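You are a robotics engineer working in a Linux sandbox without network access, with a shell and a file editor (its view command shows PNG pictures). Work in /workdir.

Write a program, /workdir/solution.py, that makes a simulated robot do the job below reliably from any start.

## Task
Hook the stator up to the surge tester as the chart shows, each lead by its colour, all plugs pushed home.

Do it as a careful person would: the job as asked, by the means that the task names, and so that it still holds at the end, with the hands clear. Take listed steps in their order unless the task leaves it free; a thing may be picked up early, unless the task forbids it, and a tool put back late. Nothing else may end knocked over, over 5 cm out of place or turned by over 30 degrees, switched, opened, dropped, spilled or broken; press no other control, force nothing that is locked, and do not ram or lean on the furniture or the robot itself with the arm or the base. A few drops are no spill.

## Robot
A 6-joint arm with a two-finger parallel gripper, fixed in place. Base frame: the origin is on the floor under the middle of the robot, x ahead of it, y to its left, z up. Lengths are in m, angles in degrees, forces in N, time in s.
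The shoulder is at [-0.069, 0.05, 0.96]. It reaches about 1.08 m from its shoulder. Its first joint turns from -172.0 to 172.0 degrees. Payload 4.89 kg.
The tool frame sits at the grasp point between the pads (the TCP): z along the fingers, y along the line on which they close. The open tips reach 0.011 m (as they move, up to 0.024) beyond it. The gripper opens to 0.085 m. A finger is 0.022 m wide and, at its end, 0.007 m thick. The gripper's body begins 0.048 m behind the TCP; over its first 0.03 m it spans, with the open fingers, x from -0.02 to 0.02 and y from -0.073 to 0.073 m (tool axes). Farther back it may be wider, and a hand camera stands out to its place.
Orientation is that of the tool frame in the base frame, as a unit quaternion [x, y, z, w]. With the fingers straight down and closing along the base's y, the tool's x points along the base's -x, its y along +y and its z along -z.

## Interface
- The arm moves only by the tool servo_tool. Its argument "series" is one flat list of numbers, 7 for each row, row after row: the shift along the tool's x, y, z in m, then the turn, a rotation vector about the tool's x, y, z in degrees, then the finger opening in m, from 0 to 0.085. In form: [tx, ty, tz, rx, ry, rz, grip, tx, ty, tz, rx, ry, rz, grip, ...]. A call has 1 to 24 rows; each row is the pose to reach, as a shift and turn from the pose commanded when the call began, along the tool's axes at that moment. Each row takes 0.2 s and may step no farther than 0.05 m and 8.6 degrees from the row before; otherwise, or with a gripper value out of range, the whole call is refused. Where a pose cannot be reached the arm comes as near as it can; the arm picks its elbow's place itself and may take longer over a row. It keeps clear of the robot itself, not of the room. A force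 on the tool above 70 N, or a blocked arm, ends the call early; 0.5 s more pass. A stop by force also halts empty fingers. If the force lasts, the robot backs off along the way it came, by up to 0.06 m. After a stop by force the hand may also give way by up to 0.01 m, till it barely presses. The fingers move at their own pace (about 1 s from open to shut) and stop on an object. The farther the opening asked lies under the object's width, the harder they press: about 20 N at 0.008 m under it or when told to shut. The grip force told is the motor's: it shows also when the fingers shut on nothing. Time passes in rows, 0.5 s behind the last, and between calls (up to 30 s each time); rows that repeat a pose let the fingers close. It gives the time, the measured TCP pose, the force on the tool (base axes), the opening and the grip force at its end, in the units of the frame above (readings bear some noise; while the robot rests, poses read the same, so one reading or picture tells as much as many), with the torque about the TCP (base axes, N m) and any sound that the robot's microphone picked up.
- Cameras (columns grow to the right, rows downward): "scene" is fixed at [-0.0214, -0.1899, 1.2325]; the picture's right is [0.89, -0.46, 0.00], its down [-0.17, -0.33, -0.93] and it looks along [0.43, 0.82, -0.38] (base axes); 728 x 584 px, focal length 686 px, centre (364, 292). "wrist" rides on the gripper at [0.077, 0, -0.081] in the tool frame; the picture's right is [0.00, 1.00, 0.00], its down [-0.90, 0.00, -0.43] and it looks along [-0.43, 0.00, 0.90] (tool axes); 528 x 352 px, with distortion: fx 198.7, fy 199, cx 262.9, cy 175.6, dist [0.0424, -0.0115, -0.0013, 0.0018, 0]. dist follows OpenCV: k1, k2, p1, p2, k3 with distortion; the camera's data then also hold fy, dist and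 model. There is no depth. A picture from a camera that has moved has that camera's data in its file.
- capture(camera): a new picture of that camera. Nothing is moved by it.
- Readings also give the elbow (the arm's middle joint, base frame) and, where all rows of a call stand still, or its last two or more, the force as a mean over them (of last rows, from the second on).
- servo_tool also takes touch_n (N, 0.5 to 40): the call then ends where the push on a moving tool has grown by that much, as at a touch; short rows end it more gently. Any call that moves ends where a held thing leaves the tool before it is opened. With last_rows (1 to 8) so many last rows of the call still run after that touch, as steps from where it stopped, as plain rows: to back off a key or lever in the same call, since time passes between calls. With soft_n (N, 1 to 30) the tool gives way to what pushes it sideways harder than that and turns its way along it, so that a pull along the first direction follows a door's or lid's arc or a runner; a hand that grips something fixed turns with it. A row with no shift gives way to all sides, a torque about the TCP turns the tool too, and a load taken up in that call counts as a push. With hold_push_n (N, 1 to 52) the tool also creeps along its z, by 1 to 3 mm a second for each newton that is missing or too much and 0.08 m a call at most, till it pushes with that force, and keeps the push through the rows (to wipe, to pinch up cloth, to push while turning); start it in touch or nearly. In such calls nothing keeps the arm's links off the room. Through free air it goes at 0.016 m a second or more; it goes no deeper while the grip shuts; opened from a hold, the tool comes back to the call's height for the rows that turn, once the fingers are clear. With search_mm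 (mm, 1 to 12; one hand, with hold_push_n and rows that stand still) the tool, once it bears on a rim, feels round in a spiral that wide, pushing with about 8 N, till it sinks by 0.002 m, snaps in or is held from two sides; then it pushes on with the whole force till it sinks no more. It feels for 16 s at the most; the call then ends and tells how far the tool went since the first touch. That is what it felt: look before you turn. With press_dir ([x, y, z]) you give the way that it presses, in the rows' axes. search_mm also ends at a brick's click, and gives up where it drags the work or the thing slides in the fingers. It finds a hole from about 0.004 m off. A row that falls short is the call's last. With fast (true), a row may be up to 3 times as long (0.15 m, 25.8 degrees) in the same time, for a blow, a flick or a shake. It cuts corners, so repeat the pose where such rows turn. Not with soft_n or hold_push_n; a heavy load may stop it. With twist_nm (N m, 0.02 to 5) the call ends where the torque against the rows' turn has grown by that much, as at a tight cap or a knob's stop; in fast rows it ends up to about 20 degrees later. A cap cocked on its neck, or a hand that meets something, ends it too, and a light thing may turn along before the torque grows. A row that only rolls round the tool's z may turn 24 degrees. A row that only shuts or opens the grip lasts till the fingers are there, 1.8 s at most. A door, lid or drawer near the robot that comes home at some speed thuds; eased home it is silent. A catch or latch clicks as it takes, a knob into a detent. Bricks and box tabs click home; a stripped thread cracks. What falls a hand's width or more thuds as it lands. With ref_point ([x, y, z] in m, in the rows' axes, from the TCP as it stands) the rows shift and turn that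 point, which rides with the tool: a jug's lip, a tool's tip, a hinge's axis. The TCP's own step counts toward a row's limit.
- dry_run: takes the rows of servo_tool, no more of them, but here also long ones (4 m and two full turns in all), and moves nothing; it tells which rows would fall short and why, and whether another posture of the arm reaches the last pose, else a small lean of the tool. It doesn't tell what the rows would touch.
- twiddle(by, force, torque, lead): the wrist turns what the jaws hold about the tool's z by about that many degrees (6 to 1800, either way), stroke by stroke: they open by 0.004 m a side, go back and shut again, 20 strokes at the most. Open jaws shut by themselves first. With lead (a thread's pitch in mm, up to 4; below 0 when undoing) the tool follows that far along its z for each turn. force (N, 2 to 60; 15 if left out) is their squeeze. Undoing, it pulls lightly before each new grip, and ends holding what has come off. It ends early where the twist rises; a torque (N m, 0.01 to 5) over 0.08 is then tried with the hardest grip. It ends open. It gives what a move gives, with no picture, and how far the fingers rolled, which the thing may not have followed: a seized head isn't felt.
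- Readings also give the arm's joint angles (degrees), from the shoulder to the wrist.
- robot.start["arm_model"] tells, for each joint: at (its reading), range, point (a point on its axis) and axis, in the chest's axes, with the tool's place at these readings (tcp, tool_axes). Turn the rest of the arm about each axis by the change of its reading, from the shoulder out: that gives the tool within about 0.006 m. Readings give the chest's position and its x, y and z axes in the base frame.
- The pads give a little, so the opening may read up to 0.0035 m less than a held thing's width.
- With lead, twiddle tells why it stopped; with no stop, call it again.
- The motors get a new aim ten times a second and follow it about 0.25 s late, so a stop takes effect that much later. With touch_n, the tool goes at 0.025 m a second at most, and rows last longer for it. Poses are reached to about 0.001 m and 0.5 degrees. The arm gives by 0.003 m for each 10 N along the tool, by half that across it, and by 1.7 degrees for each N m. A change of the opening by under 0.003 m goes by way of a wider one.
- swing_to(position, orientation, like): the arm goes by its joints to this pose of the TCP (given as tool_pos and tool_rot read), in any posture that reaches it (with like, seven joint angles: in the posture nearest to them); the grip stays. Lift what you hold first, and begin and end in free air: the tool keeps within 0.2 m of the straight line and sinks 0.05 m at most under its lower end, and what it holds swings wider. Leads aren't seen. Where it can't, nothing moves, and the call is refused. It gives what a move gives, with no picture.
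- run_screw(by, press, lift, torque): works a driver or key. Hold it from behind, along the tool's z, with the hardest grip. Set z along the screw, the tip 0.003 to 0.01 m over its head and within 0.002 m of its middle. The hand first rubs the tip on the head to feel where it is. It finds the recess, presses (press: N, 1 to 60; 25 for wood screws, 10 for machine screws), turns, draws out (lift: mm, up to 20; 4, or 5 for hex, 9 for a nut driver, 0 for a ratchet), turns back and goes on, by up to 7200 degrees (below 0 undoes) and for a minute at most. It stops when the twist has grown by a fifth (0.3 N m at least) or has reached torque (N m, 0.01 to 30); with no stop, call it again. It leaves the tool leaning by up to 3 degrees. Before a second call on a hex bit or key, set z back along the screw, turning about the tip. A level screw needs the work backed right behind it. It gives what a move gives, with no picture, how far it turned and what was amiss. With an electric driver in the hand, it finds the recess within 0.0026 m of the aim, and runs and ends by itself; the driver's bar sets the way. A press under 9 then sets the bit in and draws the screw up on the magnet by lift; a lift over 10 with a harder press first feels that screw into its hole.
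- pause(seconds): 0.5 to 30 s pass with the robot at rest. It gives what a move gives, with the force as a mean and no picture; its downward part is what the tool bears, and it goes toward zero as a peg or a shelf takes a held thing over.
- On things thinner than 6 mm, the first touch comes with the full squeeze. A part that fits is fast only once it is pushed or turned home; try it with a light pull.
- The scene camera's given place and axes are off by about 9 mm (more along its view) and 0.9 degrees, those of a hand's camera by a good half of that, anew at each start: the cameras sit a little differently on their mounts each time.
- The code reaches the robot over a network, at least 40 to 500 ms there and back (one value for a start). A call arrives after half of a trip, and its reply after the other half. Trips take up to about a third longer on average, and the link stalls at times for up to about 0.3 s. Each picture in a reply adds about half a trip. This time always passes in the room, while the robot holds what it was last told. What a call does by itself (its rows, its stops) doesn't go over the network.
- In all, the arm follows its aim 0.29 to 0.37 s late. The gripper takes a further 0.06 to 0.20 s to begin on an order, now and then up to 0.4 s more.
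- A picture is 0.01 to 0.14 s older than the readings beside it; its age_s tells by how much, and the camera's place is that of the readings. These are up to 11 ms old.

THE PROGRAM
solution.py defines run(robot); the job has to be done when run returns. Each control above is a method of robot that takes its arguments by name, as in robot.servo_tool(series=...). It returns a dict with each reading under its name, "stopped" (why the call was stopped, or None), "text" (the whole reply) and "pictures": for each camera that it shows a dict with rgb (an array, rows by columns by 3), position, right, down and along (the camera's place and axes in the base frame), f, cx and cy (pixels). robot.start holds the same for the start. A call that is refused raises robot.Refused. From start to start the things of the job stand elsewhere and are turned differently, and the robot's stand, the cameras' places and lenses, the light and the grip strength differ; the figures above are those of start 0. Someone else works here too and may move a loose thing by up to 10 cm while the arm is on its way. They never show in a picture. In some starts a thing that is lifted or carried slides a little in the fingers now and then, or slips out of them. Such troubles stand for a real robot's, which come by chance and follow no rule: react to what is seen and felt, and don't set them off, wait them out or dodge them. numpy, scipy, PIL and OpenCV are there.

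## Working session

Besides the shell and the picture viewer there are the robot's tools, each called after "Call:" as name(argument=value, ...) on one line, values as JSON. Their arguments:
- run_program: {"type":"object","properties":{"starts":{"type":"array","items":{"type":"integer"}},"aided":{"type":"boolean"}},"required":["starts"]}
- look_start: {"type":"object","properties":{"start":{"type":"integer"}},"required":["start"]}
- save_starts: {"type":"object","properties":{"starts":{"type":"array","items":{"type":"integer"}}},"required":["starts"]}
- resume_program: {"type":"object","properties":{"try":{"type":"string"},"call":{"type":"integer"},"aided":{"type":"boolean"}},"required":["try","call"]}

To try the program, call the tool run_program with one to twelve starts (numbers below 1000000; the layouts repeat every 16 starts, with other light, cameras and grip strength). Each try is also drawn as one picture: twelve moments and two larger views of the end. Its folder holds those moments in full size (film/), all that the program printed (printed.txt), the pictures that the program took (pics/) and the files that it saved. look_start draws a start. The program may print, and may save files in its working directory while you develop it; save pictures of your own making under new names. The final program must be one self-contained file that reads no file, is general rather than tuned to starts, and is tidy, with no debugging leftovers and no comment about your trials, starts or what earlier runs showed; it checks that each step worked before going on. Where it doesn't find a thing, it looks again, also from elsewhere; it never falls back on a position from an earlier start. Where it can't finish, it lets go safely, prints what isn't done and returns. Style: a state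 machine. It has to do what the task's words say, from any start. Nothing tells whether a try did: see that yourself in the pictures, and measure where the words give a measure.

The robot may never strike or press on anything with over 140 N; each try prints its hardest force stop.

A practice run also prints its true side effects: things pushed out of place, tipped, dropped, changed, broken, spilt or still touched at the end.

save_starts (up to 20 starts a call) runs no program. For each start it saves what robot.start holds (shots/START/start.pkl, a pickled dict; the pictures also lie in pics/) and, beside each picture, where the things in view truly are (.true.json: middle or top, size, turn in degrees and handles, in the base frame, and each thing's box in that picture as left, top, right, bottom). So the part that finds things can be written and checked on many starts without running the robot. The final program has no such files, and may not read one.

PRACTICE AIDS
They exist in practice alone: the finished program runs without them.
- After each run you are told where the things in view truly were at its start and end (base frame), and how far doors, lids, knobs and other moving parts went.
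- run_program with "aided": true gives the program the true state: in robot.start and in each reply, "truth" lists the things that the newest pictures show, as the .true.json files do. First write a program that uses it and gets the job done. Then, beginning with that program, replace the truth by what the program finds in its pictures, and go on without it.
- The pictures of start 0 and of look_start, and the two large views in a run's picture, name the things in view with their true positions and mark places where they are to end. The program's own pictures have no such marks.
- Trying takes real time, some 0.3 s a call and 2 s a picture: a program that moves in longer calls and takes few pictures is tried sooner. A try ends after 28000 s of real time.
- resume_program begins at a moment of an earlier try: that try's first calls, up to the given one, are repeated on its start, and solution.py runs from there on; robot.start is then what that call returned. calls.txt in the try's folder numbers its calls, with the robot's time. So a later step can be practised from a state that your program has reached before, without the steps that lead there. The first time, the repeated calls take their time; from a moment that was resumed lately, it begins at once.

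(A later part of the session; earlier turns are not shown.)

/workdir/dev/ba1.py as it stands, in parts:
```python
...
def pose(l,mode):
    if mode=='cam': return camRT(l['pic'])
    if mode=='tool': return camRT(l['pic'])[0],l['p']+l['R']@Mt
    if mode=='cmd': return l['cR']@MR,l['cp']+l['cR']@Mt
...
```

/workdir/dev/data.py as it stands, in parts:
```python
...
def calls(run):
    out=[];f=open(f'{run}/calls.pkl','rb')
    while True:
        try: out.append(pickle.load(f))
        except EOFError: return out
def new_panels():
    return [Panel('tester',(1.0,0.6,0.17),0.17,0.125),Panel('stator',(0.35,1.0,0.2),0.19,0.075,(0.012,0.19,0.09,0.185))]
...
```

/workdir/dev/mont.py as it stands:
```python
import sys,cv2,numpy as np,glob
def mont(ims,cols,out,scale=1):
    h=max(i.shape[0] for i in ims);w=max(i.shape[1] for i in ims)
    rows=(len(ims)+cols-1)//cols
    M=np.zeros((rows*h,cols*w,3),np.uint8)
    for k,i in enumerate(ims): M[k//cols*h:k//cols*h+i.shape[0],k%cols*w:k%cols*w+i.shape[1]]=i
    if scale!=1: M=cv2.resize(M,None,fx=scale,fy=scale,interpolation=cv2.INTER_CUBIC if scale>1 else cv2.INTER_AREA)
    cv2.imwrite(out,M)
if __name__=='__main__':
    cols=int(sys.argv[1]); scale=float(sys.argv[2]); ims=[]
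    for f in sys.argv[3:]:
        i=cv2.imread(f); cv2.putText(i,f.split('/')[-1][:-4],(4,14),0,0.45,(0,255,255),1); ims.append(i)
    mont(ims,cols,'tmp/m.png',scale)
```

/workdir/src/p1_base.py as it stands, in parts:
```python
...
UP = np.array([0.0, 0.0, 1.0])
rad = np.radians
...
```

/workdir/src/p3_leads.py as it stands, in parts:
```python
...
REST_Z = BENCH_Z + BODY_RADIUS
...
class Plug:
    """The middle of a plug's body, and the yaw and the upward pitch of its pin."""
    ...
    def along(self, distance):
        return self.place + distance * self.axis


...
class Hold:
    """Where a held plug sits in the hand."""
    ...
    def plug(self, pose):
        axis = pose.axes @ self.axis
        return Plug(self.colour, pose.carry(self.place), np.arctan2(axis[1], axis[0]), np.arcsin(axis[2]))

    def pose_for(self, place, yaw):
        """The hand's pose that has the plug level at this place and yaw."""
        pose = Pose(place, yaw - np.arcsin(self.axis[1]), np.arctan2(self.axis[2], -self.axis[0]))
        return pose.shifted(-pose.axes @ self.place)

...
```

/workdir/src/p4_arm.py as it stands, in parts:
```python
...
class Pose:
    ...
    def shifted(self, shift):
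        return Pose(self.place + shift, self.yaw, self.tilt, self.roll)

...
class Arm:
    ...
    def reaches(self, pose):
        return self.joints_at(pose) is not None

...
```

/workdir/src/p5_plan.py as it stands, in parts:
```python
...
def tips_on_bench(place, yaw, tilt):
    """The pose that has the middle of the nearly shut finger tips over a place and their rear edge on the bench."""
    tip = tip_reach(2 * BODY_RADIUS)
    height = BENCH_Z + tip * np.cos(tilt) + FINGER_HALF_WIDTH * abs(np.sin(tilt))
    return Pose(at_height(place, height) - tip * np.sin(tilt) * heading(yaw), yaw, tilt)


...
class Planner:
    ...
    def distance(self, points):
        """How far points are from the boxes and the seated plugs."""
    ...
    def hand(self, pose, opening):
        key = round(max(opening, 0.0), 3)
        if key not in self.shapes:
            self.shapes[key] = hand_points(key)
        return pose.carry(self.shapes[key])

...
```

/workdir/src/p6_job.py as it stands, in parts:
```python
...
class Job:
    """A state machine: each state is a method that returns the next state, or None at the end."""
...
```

```bash
cd /workdir && cat src/p4_arm.py src/p5_plan.py
```

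```text
# ---------------------------------------------------------------- the arm

class Pose:
    """A place of the TCP and the hand's yaw, tilt and roll there (see hand_axes)."""

    def __init__(self, place, yaw, tilt=0.0, roll=0.0):
        self.place, self.yaw, self.tilt, self.roll = np.array(place, float), yaw, tilt, roll
        self.axes = hand_axes(yaw, tilt, roll)

    @classmethod
    def from_axes(cls, place, axes):
        yaw, roll, pitch = Rotation.from_matrix(axes * (-1, 1, -1)).as_euler("ZXY")
        return cls(place, yaw, -pitch, roll)

    @classmethod
    def with_camera_at(cls, camera, yaw, tilt=0.0, roll=0.0):
        return cls(camera - hand_axes(yaw, tilt, roll) @ CAMERA_MOUNT, yaw, tilt, roll)

    def shifted(self, shift):
        return Pose(self.place + shift, self.yaw, self.tilt, self.roll)

    def raised_to(self, z):
        return self.shifted(max(z - self.place[2], 0.0) * UP)

    def carry(self, points):
        """Points of the tool frame in the base frame."""
        return points @ self.axes.T + self.place


class Arm:
    """Moves, readings and pictures. Places are counted as the hand camera's data count them."""

    def __init__(self, robot):
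        self.robot, self.model = robot, robot.start["arm_model"]
        self.chest = np.array(robot.start["chest position"])
        self.mount, self.offset = np.zeros(6), np.zeros(3)
        self.sounds = []
        self._read(robot.start)
        self.offset = robot.start["pictures"]["wrist"]["position"] - self.pose.carry(CAMERA_MOUNT)
        self._read(robot.start)
        self.grip = min(self.opening, 0.085)

    def _read(self, reply):
        self.pose = Pose.from_axes(reply["tool_pos"] + self.offset, Rotation.from_quat(reply["tool_rot"]).as_matrix())
        self.opening = reply["grip_width"]
        self.force = np.array(reply.get("mean force", reply["force"]))
        self.joints = rad(reply["joint angles"])
        if reply.get("heard"):
            self.sounds.append(str(reply["heard"]))

    def _servo(self, rows, **options):
        """Run rows of (shift, turn) in the tool's axes; tells whether they all ran."""
        series = [float(value) for shift, rotvec in rows for value in (*shift, *np.degrees(rotvec), self.grip)]
        self.reply = self.robot.servo_tool(series=series, **options)
        self._read(self.reply)
        return not self.reply["stopped"]

    def follow(self, goals, stride=0.04, **options):
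        """Go straight from goal to goal; tells whether the last one was reached."""
        steps = []
        for start, goal in zip([self.pose] + goals, goals):
            steps += self.steps(start, goal, stride)
        base = self.pose
        for first in range(0, len(steps), 22):
            part = steps[first:first + 22]
            rows = [(base.axes.T @ (pose.place - base.place), turn_between(base.axes, pose.axes)) for pose in part]
            base = part[-1]
            if not self._servo(rows, **options) or np.linalg.norm(self.pose.place - base.place) > 0.012:
                return False
        return True

    def swing(self, goal):
        """Go to a pose in free air by the joints, where the straight way is barred."""
        joints = self.joints_at(goal)
        like = {} if joints is None else {"like": np.degrees(joints).tolist()}
        try:
            self.reply = self.robot.swing_to(position=(goal.place - self.offset).tolist(),
                                             orientation=Rotation.from_matrix(goal.axes).as_quat().tolist(), **like)
        except self.robot.Refused:
            return False
        self._read(self.reply)
        return not self.reply["stopped"]

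    def settle(self, goal, **options):
        """Go to a goal and take out what the arm falls short by."""
        for _ in range(3):
            if not self.follow([goal], 0.02, **options):
                return False
            if np.linalg.norm(self.pose.place - goal.place) < 0.0006:
                break
        return True

    def nudge(self, shift, stride=0.01, rest=0, **options):
        """Shift the commanded pose, whatever the tool bears on, then stand still for `rest` rows."""
        local = self.pose.axes.T @ shift
        count = min(int(np.linalg.norm(shift) / stride) + 1, 24 - rest)
        parts = list(np.arange(1, count + 1) / count) + [1.0] * rest
        return self._servo([(local * part, np.zeros(3)) for part in parts], **options)

        self.grip = opening
        self.nudge(np.zeros(3), rest=2)

    def look(self):
        picture = self.robot.capture(camera="wrist")["pictures"]["wrist"]
        view = View(picture, self.mount, opening=self.opening)
        view.tool = self.pose.axes, view.told_place - self.pose.axes @ CAMERA_MOUNT
        return view

    def _forward(self, joints):
        """The tool's axes and place at these joint angles, and how each joint moves it."""
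        rotation, shift, lines = np.eye(3), self.chest.copy(), []
        for angle, point, axis in zip(joints - rad(self.model["at"]), self.model["point"], self.model["axis"]):
            lines.append((rotation @ point + shift, rotation @ axis))
            step = turn(np.multiply(axis, angle))
            rotation, shift = rotation @ step, shift + rotation @ (point - step @ point)
        place = rotation @ self.model["tcp"] + shift
        points, axes = np.array(lines).transpose(1, 0, 2)
        jacobian = np.hstack([np.cross(axes, place - points), 0.3 * axes]).T
        return rotation @ np.array(self.model["tool_axes"]).T, place, jacobian

    def joints_at(self, pose):
        """The joint angles for a pose in the working posture, or None if it is out of reach or near a joint's end."""
        bearing = np.arctan2(pose.place[1], pose.place[0]) - 0.2
        joints = np.r_[bearing, rad([25, 0, 90, 115, 90]), bearing - pose.yaw]
        low, high = rad(self.model["range"]).T + rad([[4, 4, 0, 14, 4, 4, 4], [-4, -4, 0, -4, -4, -4, -4]])
        for _ in range(25):
            axes, place, jacobian = self._forward(joints)
            error = np.r_[pose.place - place, 0.3 * axes @ turn_between(axes, pose.axes)]
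            if np.linalg.norm(error) < 0.0005:
                joints[6] = wrap(joints[6])
                return joints if low[6] <= joints[6] <= high[6] else None
            change = jacobian.T @ np.linalg.solve(jacobian @ jacobian.T + 1e-4 * np.eye(6), error)
            joints += change * min(1, 0.5 / np.abs(change).max())
            joints[:6] = np.clip(joints[:6], low[:6], high[:6])
        return None

    def reaches(self, pose):
        return self.joints_at(pose) is not None

    def steps(self, start, goal, stride):
        """Poses on the straight way from start to goal, turning the way round that the last joint allows."""
        yaw_change = wrap(goal.yaw - start.yaw)
        if abs(yaw_change) > rad(8) or np.linalg.norm(goal.place - start.place) > 0.1:
            first = self.joints if start is self.pose else self.joints_at(start)
            last = self.joints_at(goal)
            if first is not None and last is not None:
                about = (last[0] - last[6]) - (first[0] - first[6])
                yaw_change = about + wrap(yaw_change - about)
        angles = np.array([yaw_change, goal.tilt - start.tilt, goal.roll - start.roll])
        shift = goal.place - start.place
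        count = int(max(np.linalg.norm(shift) / stride, np.abs(angles).sum() / rad(8))) + 1
        return [Pose(start.place + shift * part, *((start.yaw, start.tilt, start.roll) + angles * part))
                for part in np.arange(1, count + 1) / count]


# ---------------------------------------------------------------- where the hand may go

FINGER_HALF_WIDTH, FINGER_THICKNESS = 0.011, 0.008
STAND_OFF = 0.085


def patch(alongs, asides):
    """A level grid of offsets, given in millimetres."""
    return np.array([(along, aside, 0.0) for along in alongs for aside in asides]) * 0.001


def laid(offsets, place, yaw):
    return offsets @ np.array([heading(yaw), left_of(yaw), UP]) + place


def tips_on_bench(place, yaw, tilt):
    """The pose that has the middle of the nearly shut finger tips over a place and their rear edge on the bench."""
    tip = tip_reach(2 * BODY_RADIUS)
    height = BENCH_Z + tip * np.cos(tilt) + FINGER_HALF_WIDTH * abs(np.sin(tilt))
    return Pose(at_height(place, height) - tip * np.sin(tilt) * heading(yaw), yaw, tilt)


class Pinch:
    """A pose with the finger tips on the bench, the opening to come down with, and what lies under the fingers."""

    def __init__(self, pose, opening, crowding):
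        self.pose, self.opening, self.crowding = pose, opening, crowding


class Planner:
    """Knows the boxes and the seated plugs, and picks poses and ways that keep clear of them."""

    def __init__(self, arm, panels, seated):
        self.arm, self.panels, self.seated = arm, panels, seated
        self.shapes = {}
        self.bench = None

    @property
    def front(self):
        """The point on the bench between the two faces."""
        return at_height(np.mean([panel.pose[:3] for panel in self.panels], 0), BENCH_Z)

    @property
    def yaw(self):
        """The yaw that faces both boxes."""
        across = self.panels[0].pose[:3] - self.panels[1].pose[:3]
        yaw = np.arctan2(-across[0], across[1])
        return yaw if np.cos(yaw - self.panels[0].yaw) > 0 else wrap(yaw + np.pi)

    def box_distance(self, points):
        return np.min([panel.distance(points) for panel in self.panels], 0)

    def distance(self, points):
        """How far points are from the boxes and the seated plugs."""
        distance = self.box_distance(points)
        for socket in self.seated:
            offsets, out = points - socket.place, -heading(socket.yaw)
            beside = offsets - np.clip(offsets @ out, 0, 0.042)[..., None] * out
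            distance = np.minimum(distance, np.linalg.norm(beside, axis=-1) - BODY_RADIUS)
        return distance

    def hand(self, pose, opening):
        key = round(max(opening, 0.0), 3)
        if key not in self.shapes:
            self.shapes[key] = hand_points(key)
        return pose.carry(self.shapes[key])

    def room(self, pose, opening, hold=None):
        """The least distance of the hand, and of a plug in it, from the boxes and the seated plugs."""
        points = self.hand(pose, opening)
        if hold:
            points = np.vstack([points, hold.plug(pose).carry(np.vstack([PLUG_BODY, PLUG_PIN]))])
        return self.distance(points).min()

    def room_above(self, pose, opening):
        """The room on the way down to a pose."""
        return min(self.room(pose.shifted(rise * UP), opening) for rise in (0.0, 0.012, 0.025, 0.05))

    def way_is_clear(self, poses, opening, margin, hold=None):
        """Whether straight moves through these poses keep the margin, or what the two ends leave of it."""
        margin = min(margin, *(self.room(pose, opening, hold) - 0.002 for pose in (poses[0], poses[-1])))
        return all(self.room(step, opening, hold) > margin
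                   for start, goal in zip(poses, poses[1:]) for step in self.arm.steps(start, goal, 0.015))

    def way_over(self, start, goal, opening):
        """Poses that take the empty hand up, across and down to a goal."""
        near = np.linalg.norm((goal.place - start.place)[:2]) < 0.06 and abs(wrap(goal.yaw - start.yaw)) < rad(30)
        for height in ([0.0] if near else []) + [0.16, 0.2, 0.25, 0.3]:
            way = [start.raised_to(BENCH_Z + height), goal.raised_to(BENCH_Z + height), goal]
            if self.way_is_clear([start] + way, opening, 0.02):
                break
        return way

    def way_round(self, start, goal, hold):
        """Poses that take a held plug to a goal at its height, round the boxes; None if there is no such way."""
        back = -heading(self.yaw)
        along = goal.place - start.place
        along -= (along @ back) * back
        detours = [[]] + [[Pose(start.place + out * back + share * along, start.yaw + turned * wrap(goal.yaw - start.yaw),
                                start.tilt)]
                          for out in (0.02, 0.04, 0.07, 0.1, 0.14, 0.18) for share in (0.4, 0.15, 0.0)
                          for turned in (0.5, 0.0)]
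        for detour in detours:
            if self.way_is_clear([start] + detour + [goal], 2 * BODY_RADIUS, 0.012, hold) and all(
                    map(self.arm.reaches, detour)):
                return detour + [goal]
        return None

    def _best(self, options, margin):
        """The cheapest of some (cost, pinch) that the arm can reach and come down to."""
        for _, pinch in sorted(options, key=lambda option: option[0]):
            if (self.room(pinch.pose, pinch.opening) > margin and self.room_above(pinch.pose, pinch.opening) > margin
                    and self.arm.reaches(pinch.pose) and self.arm.reaches(pinch.pose.shifted(0.055 * UP))):
                return pinch
        return None

    @staticmethod
    def _crowding(chart, layer, place, yaw, inner, opening):
        """How much of other leads lies where the fingers come down and shut."""
        asides = np.arange(inner * 1000, (opening / 2 + FINGER_THICKNESS) * 1000 + 1.1)
        sides = [chart.read(layer, laid(patch(range(-13, 10, 2), side * asides), place, yaw)) for side in (1, -1)]
        return float(np.sum(np.clip((np.array(sides) - 0.35) / 0.4, 0, 1))) / 20

    def grasp(self, plug, chart=None, margin=0.004):
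        """How to take a plug by its body so that it can be pushed home; None if the hand has no room."""
        others = chart and chart.others(plug.colour)
        place, options = plug.along(-0.0015), []
        for skew in (0, -8, 8, -16, 16):
            yaw = plug.yaw + rad(skew)
            for play in (0.011, 0.007, 0.0045):
                opening = 2 * BODY_RADIUS + play + 0.02 * np.tan(rad(abs(skew)))
                crowding = self._crowding(chart, others, place, yaw, 0.0085, opening) if chart else 0.0
                for tilt in (20, 25, 30):
                    cost = 3 * min(crowding, 1) + crowding + abs(skew) / 16 + (tilt - 20) / 12 + (0.011 - play) * 60
                    options.append((cost, Pinch(tips_on_bench(place, yaw, rad(tilt)), opening, crowding)))
        return self._best(options, margin)

    def cable_pinch(self, plug, chart, skip=()):
        """How to take a lead by its cable near the plug; None if no spot is free."""
        others, options = chart.others(plug.colour), []
        for index in range(3, min(len(plug.cable) - 2, 24)):
            place, along = plug.cable[index], plug.cable[index - 2] - plug.cable[index + 2]
            if chart.read(chart.cover[plug.colour], plug.cable[index - 2:index + 3]).min() < 0.3:
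                continue
            repeats = sum(np.linalg.norm((place - tried)[:2]) < 0.012 for tried in skip)
            for skew in (0, -20, 20):
                yaw, opening = np.arctan2(along[1], along[0]) + rad(skew), 0.014 + 0.02 * np.tan(rad(abs(skew)))
                crowding = self._crowding(chart, others, place, yaw, 0.004, opening)
                for tilt in (10, 25):
                    cost = 3 * crowding + index / 12 + abs(skew) / 30 + tilt / 40 + 2 * repeats
                    options.append((cost, Pinch(tips_on_bench(place, yaw, rad(tilt)), opening, crowding)))
        return self._best([option for option in options if option[1].crowding < 0.5], 0.005)

    def hook(self, plug, chart, skip=()):
        """Where shut fingers can get between a cable and the boxes, and how far to draw them back from there."""
        others, options = chart.others(plug.colour), []
        lacking = max(0.007 - self.room_above(tips_on_bench(plug.place, plug.yaw, rad(20)), 0.022), 0.008)
        for index in range(0, min(len(plug.cable) - 2, 44)):
            place, along = plug.cable[index], plug.cable[max(index - 2, 0)] - plug.cable[index + 2]
            across = np.arctan2(along[0], -along[1])
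            nearer = self.box_distance(place + 0.02 * np.array([heading(across), -heading(across)]))
            across += np.pi * np.argmin(nearer)
            repeats = sum(np.linalg.norm((place - tried)[:2]) < 0.02 for tried in skip)
            for skew in (0, -15, 15):
                for gap in (0.005, 0.003):
                    yaw = across + rad(skew)
                    middle = place + (CABLE_RADIUS + gap + 0.01) * heading(yaw)
                    under = chart.read(others, laid(patch(range(-12, 3, 2), range(-9, 10, 2)), middle, yaw))
                    crowding = float(np.sum(np.clip((under - 0.35) / 0.4, 0, 1))) / 10
                    pinch = Pinch(tips_on_bench(middle, yaw, rad(25)), 0.0, crowding)
                    pinch.stroke = gap + min(0.8 * lacking + 0.001 * index, 0.07)
                    options.append((3 * crowding + index / 8 + abs(skew) / 30 - 100 * gap + 2 * repeats, pinch))
        return self._best(options, 0.003)

    def free_spot(self, plug, chart, anchor=None):
        """A nearby place and yaw on the bench where a plug could be grasped with ease."""
        taken = np.maximum(chart.others(plug.colour), chart.unseen * 0.5)
        close, wide = patch(range(-24, 31, 3), range(-21, 22, 3)), patch(range(-36, 41, 4), range(-32, 33, 4))
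        options = []
        for shift in patch(range(-140, 41, 10), range(-160, 161, 10)):
            place = at_height(laid(shift, plug.place, plug.yaw), REST_Z)
            if cv2.pointPolygonTest(self.bench, tuple(place[:2] * 1000), True) < -5 or self.distance(place) < 0.06:
                continue
            if anchor is not None and np.linalg.norm(place - anchor) > max(np.linalg.norm(plug.place - anchor), 0.4):
                continue
            for swing in (0, -25, 25):
                yaw = plug.yaw + rad(swing)
                crowding = sum(weight * np.clip(chart.read(taken, laid(zone, place, yaw)) - 0.25, 0, 1).mean()
                               for weight, zone in ((60, close), (12, wide)))
                options.append((crowding + 8 * np.linalg.norm(shift) + abs(swing) / 100, Plug(plug.colour, place, yaw)))
        for _, spot in sorted(options, key=lambda option: option[0])[:150]:
            pose = tips_on_bench(spot.place, spot.yaw, rad(22))
            if self.room(pose, 0.024) > 0.018 and self.arm.reaches(pose):
                return spot
        return None
```

```bash
cd /workdir && cat src/p6_job.py; cat dev/log.py dev/hooks.py
```

```text
# ---------------------------------------------------------------- the job

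CHART = {"red": ("A", "U"), "yellow": ("B", "V"), "blue": ("C", "W"),
         "black": ("SENSE", "TH"), "green": ("EARTH", "FRAME")}
LABELS = (("A", "B", "C", "SENSE", "EARTH"), ("W", "FRAME", "U", "TH", "V"))
WIDE_OPEN = 0.085
CARRY_Z = BENCH_Z + 0.062
PUSH_FORCE, PUSH_STIFFNESS = 16.0, 3000.0


class Socket:
    """A socket, and the colour of the plug that belongs in it."""

    def __init__(self, panel, index, label, colour):
        self.panel, self.index, self.label, self.colour = panel, index, label, colour

    @property
    def place(self):
        return self.panel.socket(self.index)

    @property
    def yaw(self):
        return self.panel.yaw

    def plug(self, out=0.0):
        """The plug as it sits here, `out` short of home."""
        return Plug(self.colour, self.place - (BODY_HALF + out) * heading(self.yaw), self.yaw)


class Job:
    """A state machine: each state is a method that returns the next state, or None at the end."""

    def __init__(self, robot):
        self.robot, self.arm = robot, Arm(robot)
        self.panels = [Panel("tester", (1.0, 0.6, 0.17), 0.17, 0.125),
                       Panel("stator", (0.35, 1.0, 0.2), 0.19, 0.075, (0.012, 0.19, 0.09, 0.185))]
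        self.sockets = [Socket(panel, labels.index(ends[side]), ends[side], colour)
                        for colour, ends in CHART.items()
                        for side, (panel, labels) in enumerate(zip(self.panels, LABELS))]
        self.seated = []
        self.plan = Planner(self.arm, self.panels, self.seated)
        self.area = self.overview = self.close_up = None
        self.loose = {}
        self.plug = self.socket = self.pinch = self.hold = None
        self.tried_spots, self.goes = [], Counter()

    def run(self):
        state = self.find_bench
        for _ in range(400):
            state = state()
            if state is None:
                break

    # ------------------------------------------------------------ steps that states share

    def travel(self, goal, opening):
        """Take the empty hand to a goal over everything on the bench."""
        arm = self.arm
        if all(panel.pose is not None for panel in self.panels):
            rise, *way = self.plan.way_over(arm.pose, goal, max(opening, arm.opening))
        else:
            rise, way = arm.pose.raised_to(BENCH_Z + 0.26), [goal.raised_to(BENCH_Z + 0.26), goal]
        if rise.place[2] > arm.pose.place[2] + 0.005:
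            arm.follow([rise])
        arm.grip = opening
        return arm.follow(way) or (not arm.reply["stopped"] and arm.swing(way[0]) and arm.follow([goal]))

    def look_from(self, camera, yaw, tilt, opening=WIDE_OPEN, roll=0.0):
        """A view from this camera place, or from as little higher or more tilted as room and reach demand."""
        for more_tilt, rise in ((t, r) for t in (0, 8, 16, 24, 32) for r in np.arange(0, 0.16, 0.02)):
            pose = Pose.with_camera_at(camera + rise * UP, yaw, tilt + rad(more_tilt), roll)
            if self.plan.room(pose, opening) > 0.02 and self.arm.reaches(pose):
                self.travel(pose, opening)
                break
        return self.arm.look()

    def leads_in(self, view, hand_margin=2):
        return LeadView(view, self.panels, hand_margin)

    def open_sockets(self, colour):
        return [socket for socket in self.sockets if socket.colour == colour and socket not in self.seated]

    def anchor(self, colour):
        """Where the lead's other plug is seated, if it is."""
        return next((socket.place for socket in self.seated if socket.colour == colour), None)

    def loose_plugs(self, chart, colour):
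        """The plugs of a colour on a map, leaving out the seated ones."""
        def is_seated(plug):
            return any(np.linalg.norm(np.cross(ray / np.linalg.norm(ray), socket.plug().place - plug.place)) < 0.018
                       for socket in self.seated if socket.colour == colour
                       for ray in (seen.view.place - plug.place for seen in chart.views))

        return [plug for plug in chart.plugs(colour) if not is_seated(plug)]

    def touch_down(self, pinch):
        """Bring the finger tips down on the bench and just off it again; returns how far above it they met something."""
        arm = self.arm
        arm.grip = pinch.opening
        if arm.settle(pinch.pose.shifted(0.022 * UP), touch_n=4) and arm.nudge(-0.017 * UP, 0.005, touch_n=3):
            arm.nudge(-0.009 * UP, 0.0012, touch_n=2)
        height = arm.pose.place[2] - pinch.pose.place[2]
        arm.nudge((max(arm.force[2], 0.0) / 3300 + 0.0007) * UP)
        return height

    def let_go(self, opening=0.024):
        self.arm.set_grip(opening)
        self.hold = None

    def withdraw(self):
        self.arm.follow([self.arm.pose.raised_to(BENCH_Z + 0.1)], 0.02)

    # ------------------------------------------------------------ finding things

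    def find_bench(self):
        self.area = find_work_area([View(picture) for picture in self.robot.start["pictures"].values()])
        return self.find_panels

    def find_panels(self):
        middle, yaw = self.area
        self.travel(Pose.with_camera_at(middle - 0.11 * heading(yaw) + 0.3 * UP, yaw, rad(22)), WIDE_OPEN)
        self.first_view = self.arm.look()
        if all([panel.search(self.first_view, middle + 0.15 * heading(yaw), yaw) for panel in self.panels]):
            return self.measure_panels
        return None

    def measure_panels(self):
        """See each face from three sides, to fix the faces and the hand camera's mount together."""
        seen = [panel.sight(self.first_view, 0.008) for panel in self.panels]
        square_on = []
        for panel in self.panels:
            for swing, tilt, roll, distance in ((-30, 15, -10, 0.24), (0, 30, 0, 0.22), (30, 15, 10, 0.24)):
                yaw, tilt, roll = panel.yaw + rad(swing), rad(tilt), rad(roll)
                aim = hand_axes(yaw, tilt, roll) @ (-0.3, 0, 0.954)
                view = self.look_from(panel.pose[:3] - distance * aim, yaw, tilt, roll=roll)
                for other, sightings in zip(self.panels, seen):
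                    sightings += other.sight(view, 0.012)
                self.arm.mount, miss = calibrate(self.panels, seen, self.arm.mount)
                if swing == 0:
                    square_on.append(view)
        for panel, view in zip(self.panels, square_on):
            view.set_mount(self.arm.mount)
            panel.learn_labels(view)
        return self.scan

    def scan(self):
        """Map the bench before the boxes and find the loose plugs."""
        front, yaw = self.plan.front, self.plan.yaw
        sides = sorted((-0.24, 0.24), key=lambda side: np.linalg.norm(front + side * left_of(yaw) - self.arm.pose.place))
        views = [self.look_from(front - 0.17 * heading(yaw) + side * left_of(yaw) + 0.31 * UP, yaw, rad(-8))
                 for side in (sides[0], 0.0, sides[1])]
        self.overview = BenchMap([self.leads_in(view) for view in views], front - 0.1 * heading(yaw), 0.52)
        self.loose = {colour: self.loose_plugs(self.overview, colour)[:len(self.open_sockets(colour))]
                      for colour in COLOURS if self.open_sockets(colour)}
        if self.plan.bench is None:
            points = [plug.cable for plugs in self.loose.values() for plug in plugs] + [
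                panel.point([-0.11, 0.11]) for panel in self.panels]
            self.plan.bench = cv2.convexHull((np.vstack(points)[:, :2] * 1000).astype(np.float32))
        return self.choose

    def choose(self):
        """Take next the plug that lies nearest the boxes."""
        plugs = [plug for plugs in self.loose.values() for plug in plugs]
        if not plugs:
            return self.finish
        self.plug = min(plugs, key=lambda plug: self.plan.box_distance(plug.along(-0.1)) * 0.2 + min(self.plan.box_distance(plug.place), 0.1)
                        + (plug.place - self.plan.front) @ heading(self.plan.yaw) * -0.5)
        sockets = self.open_sockets(self.plug.colour)
        pair = self.loose[self.plug.colour]
        across = left_of(self.plan.yaw)
        sockets.sort(key=lambda socket: socket.place @ across)
        pair.sort(key=lambda plug: plug.place @ across)
        self.socket = sockets[pair.index(self.plug)] if len(pair) == len(sockets) else min(
            sockets, key=lambda socket: np.linalg.norm(socket.place - self.plug.place))
        return self.inspect

    def find_again(self, chart):
        """Update the chosen plug from a new map; returns how far it was from where it was thought to be, or None."""
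        old = self.plug
        found = [plug for plug in self.loose_plugs(chart, old.colour) if np.linalg.norm(plug.place - old.place) < 0.15]
        if not found:
            return None
        self.close_up = chart
        self.replace_plug(min(found[:2], key=lambda plug: np.linalg.norm(plug.place - old.place)))
        return np.linalg.norm(self.plug.along(0.03) - old.along(0.03)) + np.linalg.norm(self.plug.place - old.place)

    def replace_plug(self, plug):
        known = self.loose[plug.colour]
        known[known.index(self.plug)] = plug
        self.plug = plug

    def map_around_plug(self):
        """Map the chosen plug with a good stretch of its cable; tells whether it is still there."""
        middle, yaw = at_height(self.plug.along(-0.05), BENCH_Z), self.plan.yaw
        view = self.look_from(middle - 0.04 * heading(yaw) + 0.24 * UP, yaw, rad(-10))
        return self.find_again(BenchMap([self.leads_in(view)], middle, 0.3)) is not None

    def inspect(self):
        """Look at the chosen plug from close above and decide how to get it."""
        plug = self.plug
        view = self.look_from(at_height(plug.along(-0.05), BENCH_Z + 0.17), plug.yaw, 0.0, 0.03)
        moved = self.find_again(BenchMap([self.leads_in(view)], plug.along(-0.02), 0.2))
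        if moved is None:
            return self.inspect if self.map_around_plug() and self.may_retry("find", 3) else self.scan
        if moved > 0.06:
            return self.inspect
        self.pinch = self.plan.grasp(self.plug, self.close_up)
        if self.pinch is None:
            return self.draw_out
        over_it = self.close_up.read(self.close_up.others(plug.colour), laid(patch(range(-10, 12), (0,)), self.plug.place, self.plug.yaw))
        if over_it.max() > 0.7 and self.may_retry("uncover", 2):
            return self.tow
        return self.grasp

    def may_retry(self, what, limit):
        """Count one more go at something for the chosen socket; tells whether it is within the limit."""
        self.goes[self.socket.label, what] += 1
        return self.goes[self.socket.label, what] <= limit

    # ------------------------------------------------------------ getting hold of a plug

    def draw_out(self):
        """Hook shut fingers behind a cable that lies too near the boxes and draw it into the open."""
        arm = self.arm
        if not self.map_around_plug():
            return self.scan
        hook = self.plan.hook(self.plug, self.close_up, self.tried_spots)
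        if hook is None or not self.may_retry("draw", 8):
            return None
        self.travel(hook.pose.shifted(0.05 * UP), 0.0)
        if self.touch_down(hook) < 0.003:
            arm.nudge(-hook.stroke * heading(hook.pose.yaw), 0.005, touch_n=6)
            arm.nudge(0.004 * heading(hook.pose.yaw) + 0.003 * UP)
        else:
            self.tried_spots.append(hook.pose.place)
        self.withdraw()
        return self.inspect

    def tow(self):
        """Take a hemmed-in plug by its cable to a free spot."""
        arm = self.arm
        if not self.map_around_plug():
            return self.scan
        plug = self.plug
        pinch = self.plan.cable_pinch(plug, self.close_up, self.tried_spots)
        spot = self.plan.free_spot(plug, self.close_up, self.anchor(plug.colour))
        if pinch is None or spot is None:
            return self.draw_out
        if not self.may_retry("tow", 6):
            return None
        self.tried_spots.append(pinch.pose.place)
        self.travel(pinch.pose.shifted(0.05 * UP), pinch.opening)
        if self.touch_down(pinch) < 0.0045:
            arm.set_grip(0.0)
            if 0.002 < arm.opening < 0.0065:
                start, swing = arm.pose, wrap(spot.yaw - plug.yaw)
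                end = Pose(spot.place + turn(swing * UP) @ (start.place - plug.place), start.yaw + swing, start.tilt)
                if arm.follow([start.shifted(0.015 * UP), end.shifted(0.015 * UP)], 0.01, touch_n=5):
                    self.replace_plug(spot)
                self.lower_to(start.place[2])
            self.let_go(pinch.opening)
        self.withdraw()
        return self.inspect

    def grasp(self):
        """Look once more from the grasp's own direction, come down around the plug and shut the fingers."""
        arm = self.arm
        if not self.may_retry("grasp", 10):
            return None
        self.travel(self.pinch.pose.shifted(0.05 * UP), self.pinch.opening)
        plug, agreement = fit_lying_plug(self.close_up.views + [self.leads_in(arm.look())], self.plug)
        self.pinch = self.plan.grasp(plug, self.close_up, 0.002)
        if agreement < 0.5 or self.pinch is None:
            return self.inspect
        if plug.place[2] < REST_Z + 0.0015:
            plug = Plug(plug.colour, at_height(plug.place, REST_Z), plug.yaw)
        height = self.touch_down(self.pinch)
        if height < 0.007:
            arm.set_grip(0.0)
            if arm.opening > 0.0142:
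                self.let_go(self.pinch.opening)
                arm.nudge((0.005 - height) * UP)
                arm.set_grip(0.0)
                height = 0.005
        if height >= 0.007 or not 0.0105 < arm.opening < 0.0142:
            self.let_go(self.pinch.opening)
            self.withdraw()
            return self.tow
        self.hold = Hold(Plug(plug.colour, plug.place, arm.pose.yaw, plug.pitch), arm.pose)
        self.hold.place[1] = 0.0
        return self.carry if height - (plug.place[2] - REST_Z) < 0.0035 else self.put_down

    def still_held(self):
        return 0.0105 < self.arm.opening < 0.0145

    def lower_to(self, z):
        self.arm.nudge(min(z - self.arm.pose.place[2], 0.0) * UP, 0.003, touch_n=2.5)

    def put_down(self):
        """Lay the held plug on a free spot, to take it afresh."""
        arm = self.arm
        plug = self.hold.plug(arm.pose)
        spot = self.plan.free_spot(plug, self.close_up, self.anchor(plug.colour)) or plug
        lifted = arm.pose.shifted(max(REST_Z + 0.02 - plug.place[2], 0.0) * UP)
        goal = Pose(lifted.place + at_height(spot.place - plug.place, 0.0), spot.yaw, lifted.tilt)
        arm.follow([lifted] + (self.plan.way_round(lifted, goal, self.hold) or []), 0.02, touch_n=4)
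        self.lower_to(arm.pose.place[2] + REST_Z - self.hold.plug(arm.pose).place[2])
        plug = self.hold.plug(arm.pose)
        self.replace_plug(Plug(plug.colour, at_height(plug.place, REST_Z), plug.yaw))
        self.let_go()
        self.withdraw()
        return self.inspect

    def lost(self):
        """The plug has left the fingers."""
        self.let_go()
        self.withdraw()
        return self.scan

    # ------------------------------------------------------------ plugging in

    def carry(self):
        """Lift the plug and bring it before its socket."""
        arm, socket = self.arm, self.socket
        lifted = arm.pose.shifted((CARRY_Z - self.hold.plug(arm.pose).place[2]) * UP)
        goal = self.hold.pose_for(at_height(socket.plug(STAND_OFF).place, CARRY_Z), socket.yaw)
        way = self.plan.way_round(lifted, goal, self.hold)
        arrived = way is not None and arm.follow([lifted] + way, 0.02, touch_n=4)
        if not self.still_held():
            return self.lost
        return self.aim if arrived else self.give_back

    def give_back(self):
        """Map what lies under the hand, so that the plug can be put down there."""
        self.close_up = BenchMap([self.leads_in(self.arm.look())], self.arm.pose.place, 0.2)
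        return self.put_down

    def aim(self):
        """Measure the plug in the hand and the socket afresh, then set the pin before the hole."""
        arm, socket = self.arm, self.socket
        view = arm.look()
        hold, agreement = self.hold.refit(self.leads_in(view, 0))
        if agreement < 0.5:
            return self.give_back
        thought, seen = self.hold.plug(arm.pose), hold.plug(arm.pose)
        if max(np.linalg.norm(seen.along(end) - thought.along(end)) for end in (-0.013, 0.026)) > 0.0028:
            self.hold = hold
        home = self.hold.pose_for(socket.plug().place, socket.yaw)
        if self.plan.room(home, arm.opening) < 0.0012 or not arm.reaches(home) or home.tilt > rad(38):
            return self.give_back
        before = self.hold.pose_for(socket.plug(PIN_LENGTH + 0.007).place, socket.yaw)
        if not arm.follow([before.shifted((CARRY_Z - socket.place[2]) * UP), before], 0.02, touch_n=4):
            return self.back_off
        sightings = socket.panel.sight(view, 0.006) + socket.panel.sight(arm.look(), 0.006)
        if not any(rise for _, _, rise, _ in sightings):
            return self.back_off
        socket.panel.fit(sightings, (0.001, 0.001, 0.0005, 0.005, 0.002))
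        arm.settle(self.hold.pose_for(socket.plug(PIN_LENGTH + 0.004).place, socket.yaw))
        return self.push_home

    def back_off(self):
        """Take the plug back from a socket that it has not gone into."""
        arm, socket = self.arm, self.socket
        arm.follow([arm.pose.shifted(-0.022 * heading(socket.yaw)),
                    self.hold.pose_for(at_height(socket.plug(STAND_OFF).place, CARRY_Z), socket.yaw)], 0.01, touch_n=14)
        if not self.still_held():
            return self.lost
        return self.aim if self.may_retry("aim", 99) and self.goes[socket.label, "aim"] % 2 else self.give_back

    def short_of_home(self):
        return (self.socket.plug().place - self.hold.plug(self.arm.pose).place) @ heading(self.socket.yaw)

    def push_home(self):
        """Feel the pin into the hole and push until the plug snaps in, with less force than would shift the box."""
        arm, ahead = self.arm, heading(self.socket.yaw)
        arm.sounds.clear()
        arm.nudge((self.short_of_home() - 0.005) * ahead, 0.002, touch_n=3)
        if self.short_of_home() > PIN_LENGTH - 0.004:
            arm.nudge(np.zeros(3), rest=4, hold_push_n=9, search_mm=5, press_dir=(ahead @ arm.pose.axes).tolist())
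        for _ in range(8):
            missing = PUSH_FORCE + arm.force @ ahead
            if missing < 1.5 or (arm.sounds and missing < 6):
                break
            arm.nudge(missing / PUSH_STIFFNESS * ahead, 0.0015, rest=2)
        home = bool(arm.sounds) and self.short_of_home() < 0.004
        arm.nudge(min(arm.force @ ahead + 2, 0) / PUSH_STIFFNESS * ahead, 0.003, rest=2)
        if not home:
            return self.back_off
        self.let_go()
        self.seated.append(self.socket)
        self.loose[self.plug.colour].remove(self.plug)
        arm.follow([arm.pose.shifted(0.025 * UP - 0.004 * ahead), arm.pose.shifted(0.06 * UP - 0.03 * ahead)], 0.02)
        return self.choose

    def finish(self):
        for panel in self.panels:
            self.look_from(at_height(panel.pose[:3], BENCH_Z + 0.22) - 0.11 * heading(panel.yaw), panel.yaw, 0.0)
        return None


def run(robot):
    Job(robot).run()


# ======== development logging
def _fmt(x):
    if isinstance(x, Plug): return f'{x.colour}@{np.round(x.place,4).tolist()} y{np.degrees(x.yaw):.1f} p{np.degrees(x.pitch):.1f}' + (f' c{len(x.cable)}' if x.cable is not None else '')
    if isinstance(x, Hold): return f'hold{np.round(x.place*1000,1).tolist()} y{np.degrees(np.arcsin(x.axis[1])):.1f} t{np.degrees(np.arctan2(x.axis[2],-x.axis[0])):.1f}'
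    if isinstance(x, Pose): return f'P{np.round(x.place,4).tolist()} y{np.degrees(x.yaw):.0f} t{np.degrees(x.tilt):.0f}'
    if isinstance(x, Pinch): return f'pinch {_fmt(x.pose)} w{x.opening*1000:.0f} cr{x.crowding:.2f}'
    if isinstance(x, (list, tuple)): return '[' + ', '.join(map(_fmt, x)) + ']'
    if isinstance(x, (np.ndarray, float)): return str(np.round(x, 4).tolist())
    return getattr(x, '__name__', None) or str(x)
_R = [None]; _STATES = []
def _wrap(owner, name, after=None):
    f = owner[name] if isinstance(owner, dict) else getattr(owner, name, None)
    if f is None: return
    def g(*a, **k):
        r = f(*a, **k)
        if _R[0]: _R[0].note(name, '->', _fmt(after(a, r) if after else r))
        return r
    g.__name__ = name
    owner.__setitem__(name, g) if isinstance(owner, dict) else setattr(owner, name, g)
for _n in ('touch_down', 'loose_plugs', 'short_of_home', 'seated_gap', 'pinned'): _wrap(Job, _n)
_wrap(Job, 'replace_plug', lambda a, r: a[1])
for _n in ('grasp', 'hook', 'cable_pinch', 'free_spot', 'way_round'): _wrap(Planner, _n)
_wrap(Hold, 'refit', lambda a, r: (a[0],) + r)
_wrap(Panel, 'fit', lambda a, r: (a[0].name, len(a[1]), r, a[0].pose))
def _state(name):
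    f = getattr(Job, name)
    def g(self):
        _R[0].keep('job', dict(state=name, mount=self.arm.mount, offset=self.arm.offset, poses=[p.pose for p in self.panels], seated=[s.label for s in self.seated]))
        _R[0].note('=====', name, self.socket.label if self.socket else '', self.socket.colour if self.socket else '', f'cpu{_tm.process_time():.0f}')
        _STATES.append(name + (':' + self.socket.label if name in ('push_home',) else ''))
        return f(self)
    g.__name__ = name
    setattr(Job, name, g)
import inspect as _ins, re as _re
for _n in 'find_bench look_around find_panels measure_panels read_chart scan choose inspect draw_out grasp tow free_lead carry aim push_home put_down lost give_back back_off reseat check finish'.split():
    if hasattr(Job, _n): _state(_n)
def run(robot):
    _R[0] = _Rec(robot); job = _JOB(_R[0])
    try: job.run()
    finally:
        usual = 'find_bench find_panels measure_panels read_chart choose grasp carry aim finish push_home'.split()
        from collections import Counter
        print(len(job.seated), 'seated;', dict(Counter(s for s in _STATES if s.split(':')[0] not in usual)), 'pushes', sum(s.startswith('push') for s in _STATES), 'last', _STATES[-1])
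_JOB = Job


# ======== development hooks
import pickle as _pk, time as _tm
class _Rec:
    def __init__(s, robot):
        s._r = robot; s.start = robot.start; s.Refused = robot.Refused; s.n = 0
        s.f = open('trace.txt', 'w'); s.p = open('calls.pkl', 'wb')
        _pk.dump((0, 'start', {}, {k: v for k, v in robot.start.items() if k != 'pictures'}), s.p)
    def note(s, *a):
        s.f.write('# ' + ' '.join(str(np.round(x, 4).tolist()) if isinstance(x, (np.ndarray, float)) else str(x) for x in a) + '\n'); s.f.flush()
    def keep(s, name, obj):
        _pk.dump((s.n, 'keep', name, obj), s.p); s.p.flush()
    def __getattr__(s, name):
        def call(**kw):
            d = getattr(s._r, name)(**kw); s.n += 1
            _pk.dump((s.n, name, kw, {k: v for k, v in d.items() if k != 'pictures'}), s.p); s.p.flush()
            if 'tool_pos' in d:
                o = {k: (np.round(v, 2).tolist() if k == 'press_dir' else v) for k, v in kw.items() if k != 'series'}
                known = ('text','truth','pictures','tool_pos','tool_rot','elbow','chest position','chest axes','time_s','joint angles','stops so far',"joints allow a turn about the tool's z of",'force','mean force','wrist_torque','grip_width','grip_force')
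                e = {k: str(v)[:(60 if k == 'stopped' else 200)] for k, v in d.items() if k not in known and v is not None and not k.startswith('stopped in')}
                s.f.write(f"{s.n} t{d['time_s']} r{len(kw.get('series', []))//7} {o or ''} p{d['tool_pos']} F{np.round(d.get('mean force', d['force']),1).tolist()} w{d['grip_width']} g{d['grip_force']} {e or ''}\n")
            else: s.f.write(f"{s.n} {name} {kw.get('camera','')}\n")
            s.f.flush()
            return d
        return call
```

```bash
cd /workdir && ls runs | tail -8; ls runs/013_start41 | head; grep -n "=====" runs/013_start41/trace.txt | sed -n 40,75p; cat dev/tr.sh; cat dev/data.py
```

```text
011_start43
011_start44
011_start45
011_start46
012_start35
012_start41
013_start35
013_start41
calls.pkl
calls.txt
film
film.png
pics
printed.txt
solution.py
trace.txt
296:# ===== carry EARTH green cpu12
299:# ===== aim EARTH green cpu12
306:# ===== push_home EARTH green cpu12
317:# ===== choose EARTH green cpu12
318:# ===== inspect W blue cpu12
325:# ===== grasp W blue cpu13
337:# ===== carry W blue cpu13
340:# ===== aim W blue cpu13
343:# ===== give_back W blue cpu13
345:# ===== put_down W blue cpu13
353:# ===== inspect W blue cpu13
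359:# ===== grasp W blue cpu14
372:# ===== carry W blue cpu14
375:# ===== aim W blue cpu14
378:# ===== give_back W blue cpu14
380:# ===== put_down W blue cpu14
388:# ===== inspect W blue cpu14
394:# ===== grasp W blue cpu14
407:# ===== carry W blue cpu15
410:# ===== aim W blue cpu15
413:# ===== give_back W blue cpu15
415:# ===== put_down W blue cpu15
423:# ===== inspect W blue cpu15
429:# ===== grasp W blue cpu15
442:# ===== carry W blue cpu16
445:# ===== aim W blue cpu16
448:# ===== give_back W blue cpu16
450:# ===== put_down W blue cpu16
458:# ===== inspect W blue cpu16
464:# ===== grasp W blue cpu16
477:# ===== carry W blue cpu16
480:# ===== aim W blue cpu16
483:# ===== give_back W blue cpu17
485:# ===== put_down W blue cpu17
493:# ===== inspect W blue cpu17
499:# ===== grasp W blue cpu17
#!/bin/bash
# tr.sh run first_call last_call
awk -v a=${2:-0} -v b=${3:-9999} '/^[0-9]/{n=$1} n>=a && n<=b' runs/$1/trace.txt | grep -v "capture" | sed "s/'//g; s/, /,/g" | cut -c1-${4:-210}
import sys,os,glob,json,pickle,re
sys.path.insert(0,'/workdir/dev')
from mont import mont
_src=''.join(open(f).read() for f in sorted(glob.glob('/workdir/src/p*.py')))
exec(compile(_src,'src','exec'),globals())
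np.set_printoptions(precision=4,suppress=True,linewidth=170)
def calls(run):
    out=[];f=open(f'{run}/calls.pkl','rb')
    while True:
        try: out.append(pickle.load(f))
        except EOFError: return out
def new_panels():
    return [Panel('tester',(1.0,0.6,0.17),0.17,0.125),Panel('stator',(0.35,1.0,0.2),0.19,0.075,(0.012,0.19,0.09,0.185))]
def load_view(run,n,mount,C):
    p=json.load(open(f'{run}/pics/{n:03d}_wrist.json')); p['rgb']=cv2.imread(f'{run}/pics/{n:03d}_wrist.png')[...,::-1]
    d=[c[3] for c in C if c[0]<=n and c[1]!='keep' and 'tool_rot' in c[3]][-1]
    v=View(p,mount,opening=d['grip_width']); R=Rotation.from_quat(d['tool_rot']).as_matrix()
    v.tool=R,v.told_place-R@CAMERA_MOUNT; v.n=n
    return v
def survey(run):
    C=calls(run); mount,offset,poses,middle,yaw=[c[3] for c in C if c[1]=='keep' and c[2]=='cal'][-1][:5]
    P=new_panels()
    for p,q in zip(P,poses): p.pose=q
    ns=[int(os.path.basename(f)[:3]) for f in sorted(glob.glob(f'{run}/pics/*_wrist.png'))]
    return P,[load_view(run,n,mount,C) for n in ns],yaw,C
def true_plugs(start):
    out=[]
    for cam in ('scene','wrist'):
        for t in json.load(open(f'/workdir/shots/{start}/pics/000_{cam}.true.json'))['things']:
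            if 'plug' in t['name'] and not any(np.allclose(t['centre'],o[1]) for o in out): out.append((t['name'].split()[0],np.array(t['centre'])))
    return out
SURVEYS=sorted(glob.glob('/workdir/runs/011_start*')+['/workdir/runs/009_start%d'%s for s in (17,20,24)],key=lambda r:int(r.split('start')[-1])%16)
def job_views(run):
    """[(call number, state, view, panels)] of the pictures of a run"""
    C=calls(run); fs=sorted(f for f in glob.glob(f'{run}/pics/*_wrist.png') if not os.path.basename(f).startswith('000'))
    caps=[i for i,c in enumerate(C) if c[1]=='capture' and c[2].get('camera')=='wrist']; out=[]
    for i,f in zip(caps[-len(fs):],fs):
        J=[c[3] for c in C[:i] if c[1]=='keep' and c[2]=='job'][-1]; P=new_panels()
        for p,q in zip(P,J['poses']): p.pose=q
        p=json.load(open(f[:-4]+'.json')); p['rgb']=cv2.imread(f)[...,::-1]
        d=[c[3] for c in C[:i] if c[1]!='keep' and 'tool_rot' in c[3]][-1]
        v=View(p,J['mount'],opening=d['grip_width']); R=Rotation.from_quat(d['tool_rot']).as_matrix()
        v.tool=R,v.told_place-R@CAMERA_MOUNT; v.file=f; out.append((C[i][0],J['state'],v,P))
    return out
def tile(seen,plug,half=(45,30),z=5):
    v=seen.view; c=np.round(v.project(plug.place)).astype(int); r0,c0=max(c[1]-half[0],0),max(c[0]-half[1],0)
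    sl=np.s_[r0:r0+2*half[0],c0:c0+2*half[1]]
    a=np.clip(v.rgb[sl][...,::-1]*150/np.percentile(v.rgb[sl],80),0,255).astype(np.uint8)
    b=np.repeat((seen.cover[plug.colour][sl]*255).astype(np.uint8)[...,None],3,2); b[seen.hand[sl]]=(80,0,0)
    out=[]
    for im in (a,b):
        im=cv2.resize(im,None,fx=z,fy=z,interpolation=cv2.INTER_NEAREST)
        for piece in (PLUG_BODY,PLUG_BOOT,PLUG_PIN):
            px=(v.project(plug.carry(piece))-(c0,r0)+0.5)*z
            cv2.polylines(im,[cv2.convexHull(np.round(px).astype(np.int32))],True,(255,0,255),1)
        out.append(im)
    return np.vstack(out)
```

View /workdir/start0/pics/000_scene.png

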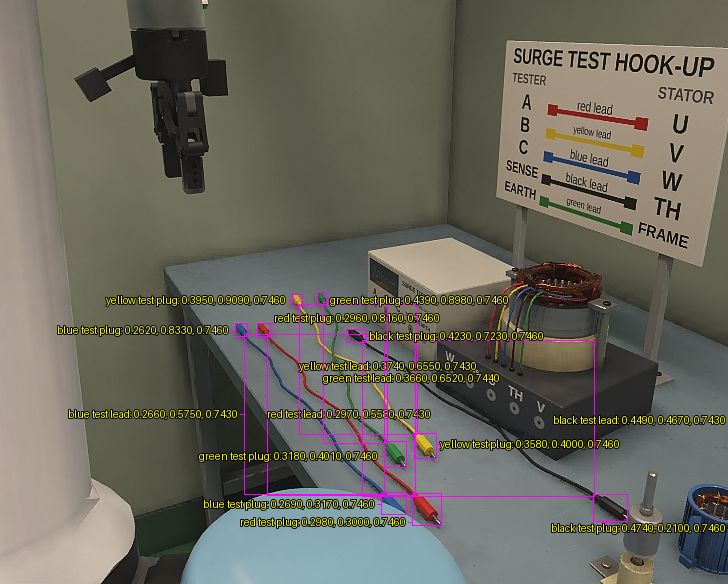

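```bash
cd /workdir && sed -n 318,346p runs/013_start41/trace.txt | sed "s/'//g; s/, /,/g" | cut -c1-200; cat > tmp/w.py <<'E'
import sys; sys.path.insert(0,'dev')
from data import *
C=calls('runs/013_start41')
J=[c[3] for c in C if c[1]=='keep' and c[2]=='job'][-1]
P=new_panels()
for p,q in zip(P,J['poses']): p.pose=q; print(q, np.degrees(q[3]))
print(J['seated'])
class R: pass
r=R(); r.start=C[0][3]; 
import json
p=json.load(open('runs/013_start41/pics/000_wrist.json')) if os.path.exists('runs/013_start41/pics/000_wrist.json') else None
r.start['pictures']={'wrist':p}
job=Job(r)
for p,q in zip(job.panels,J['poses']): p.pose=q
job.seated+= [s for s in job.sockets if s.label in J['seated']]
for s in job.sockets:
  for tilt in (15,20,25,30):
    pl=Plug('blue',(0.3,0.5,REST_Z),0.); pose=tips_on_bench(pl.along(-0.0015),0.,rad(tilt)); pose=pose.shifted(0.0007*UP); h=Hold(pl,pose)
    home=h.pose_for(s.plug().place,s.yaw)
    pts=job.plan.hand(home,0.012); d=job.plan.distance(pts); i=d.argmin()
    print(s.label,tilt,round(d.min()*1000,1),(pts[i]-home.place)@home.axes, job.arm.reaches(home), [round(p.distance(pts).min()*1000,1) for p in job.panels]) if s.label in('W','U','EARTH') else 0
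E
python3 tmp/w.py
```

```text
# ===== inspect W blue cpu12
195 t356.6 r1  p[0.4722,0.5866,0.8996] F[0.3,-0.7,0.7] w0.0244 g0.1 
196 t360.2 r15  p[0.3806,0.2027,0.8225] F[0.5,-0.6,-0.5] w0.0305 g0.0 
197 capture wrist
# loose_plugs -> [blue@[0.376,0.2281,0.7465] y276.8 p-0.0 c15]
# replace_plug -> blue@[0.376,0.2281,0.7465] y276.8 p-0.0 c15
# grasp -> pinch P[0.3748,0.2379,0.7668] y277 t20 w24 cr0.00
# ===== grasp W blue cpu13
198 t362.0 r4  p[0.3755,0.2375,0.8205] F[0.5,-0.5,0.3] w0.0245 g0.0 
199 capture wrist
# grasp -> pinch P[0.3749,0.2375,0.7668] y277 t20 w24 cr0.00
200 t364.2 r2 {touch_n: 4} p[0.3752,0.2361,0.7882] F[-0.5,-0.1,-1.0] w0.0245 g0.0 
201 t365.1 r1 {touch_n: 4} p[0.3757,0.2376,0.7883] F[0.3,-0.1,-0.5] w0.0245 g0.0 
202 t366.0 r1 {touch_n: 4} p[0.3746,0.2369,0.7884] F[0.8,-0.5,0.2] w0.0245 g0.0 
203 t367.4 r4 {touch_n: 3} p[0.3756,0.236,0.7733] F[1.3,-0.3,-0.6] w0.0245 g0.0 
204 t369.6 r8 {touch_n: 2} p[0.3741,0.2356,0.7662] F[-0.6,0.1,-0.4] w0.0245 g0.1 {stopped: stopped in row 8: the force on the tool changed by as much a}
205 t370.5 r1  p[0.3735,0.2366,0.7672] F[-0.2,-0.3,-0.1] w0.0245 g0.0 
# touch_down -> -0.0005
206 t372.2 r3  p[0.3735,0.2366,0.7673] F[-0.3,-0.1,0.3] w0.0129 g36.1 
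# ===== carry W blue cpu13
# way_round -> [P[0.4559,0.5324,0.8229] y-20 t20]
207 t387.4 r19 {touch_n: 4} p[0.4582,0.5313,0.822] F[-1.0,0.5,0.5] w0.0129 g35.4 
# ===== aim W blue cpu13
208 capture wrist
# refit -> [hold[-2.3,0.0,23.1] y-0.0 t20.0,hold[-3.0,0.4,22.6] y-0.2 t22.4,1.0]
# ===== give_back W blue cpu13
209 capture wrist
# ===== put_down W blue cpu13
# free_spot -> blue@[0.4634,0.5193,0.7465] y-20.1 p0.0
[ 0.5282  0.664   0.78   -0.0746  0.0009] -4.276111318439089
[ 0.5306  0.4203  0.78   -0.3472  0.0005] -19.892381424373212
['SENSE', 'TH', 'V', 'B', 'FRAME', 'EARTH']
U 15 -2.6 [-0.058 -0.02  -0.078] True [np.float64(58.0), np.float64(-2.6)]
U 20 4.6 [-0.011  -0.01    0.0245] True [np.float64(58.1), np.float64(4.6)]
U 25 4.9 [-0.011   0.01    0.0245] True [np.float64(58.0), np.float64(4.9)]
U 30 5.4 [-0.011  -0.01    0.0245] True [np.float64(58.2), np.float64(5.4)]
W 15 -10.0 [ 0.0145  0.0566 -0.0539] True [np.float64(-10.0), np.float64(-2.6)]
W 20 -9.9 [ 0.      0.0566 -0.0539] True [np.float64(-9.9), np.float64(4.6)]
W 25 -11.1 [ 0.      0.0566 -0.0539] True [np.float64(-11.1), np.float64(4.9)]
W 30 -9.9 [-0.0145  0.0566 -0.0539] True [np.float64(-9.9), np.float64(5.4)]
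EARTH 15 -0.5 [-0.011   0.006   0.0245] True [np.float64(4.3), np.float64(67.2)]
EARTH 20 -0.4 [0.011  0.006  0.0169] True [np.float64(4.6), np.float64(69.6)]
EARTH 25 -0.4 [0.011  0.006  0.0169] True [np.float64(4.9), np.float64(69.8)]
EARTH 30 -0.5 [-0.      0.006   0.0245] True [np.float64(5.4), np.float64(70.2)]
```

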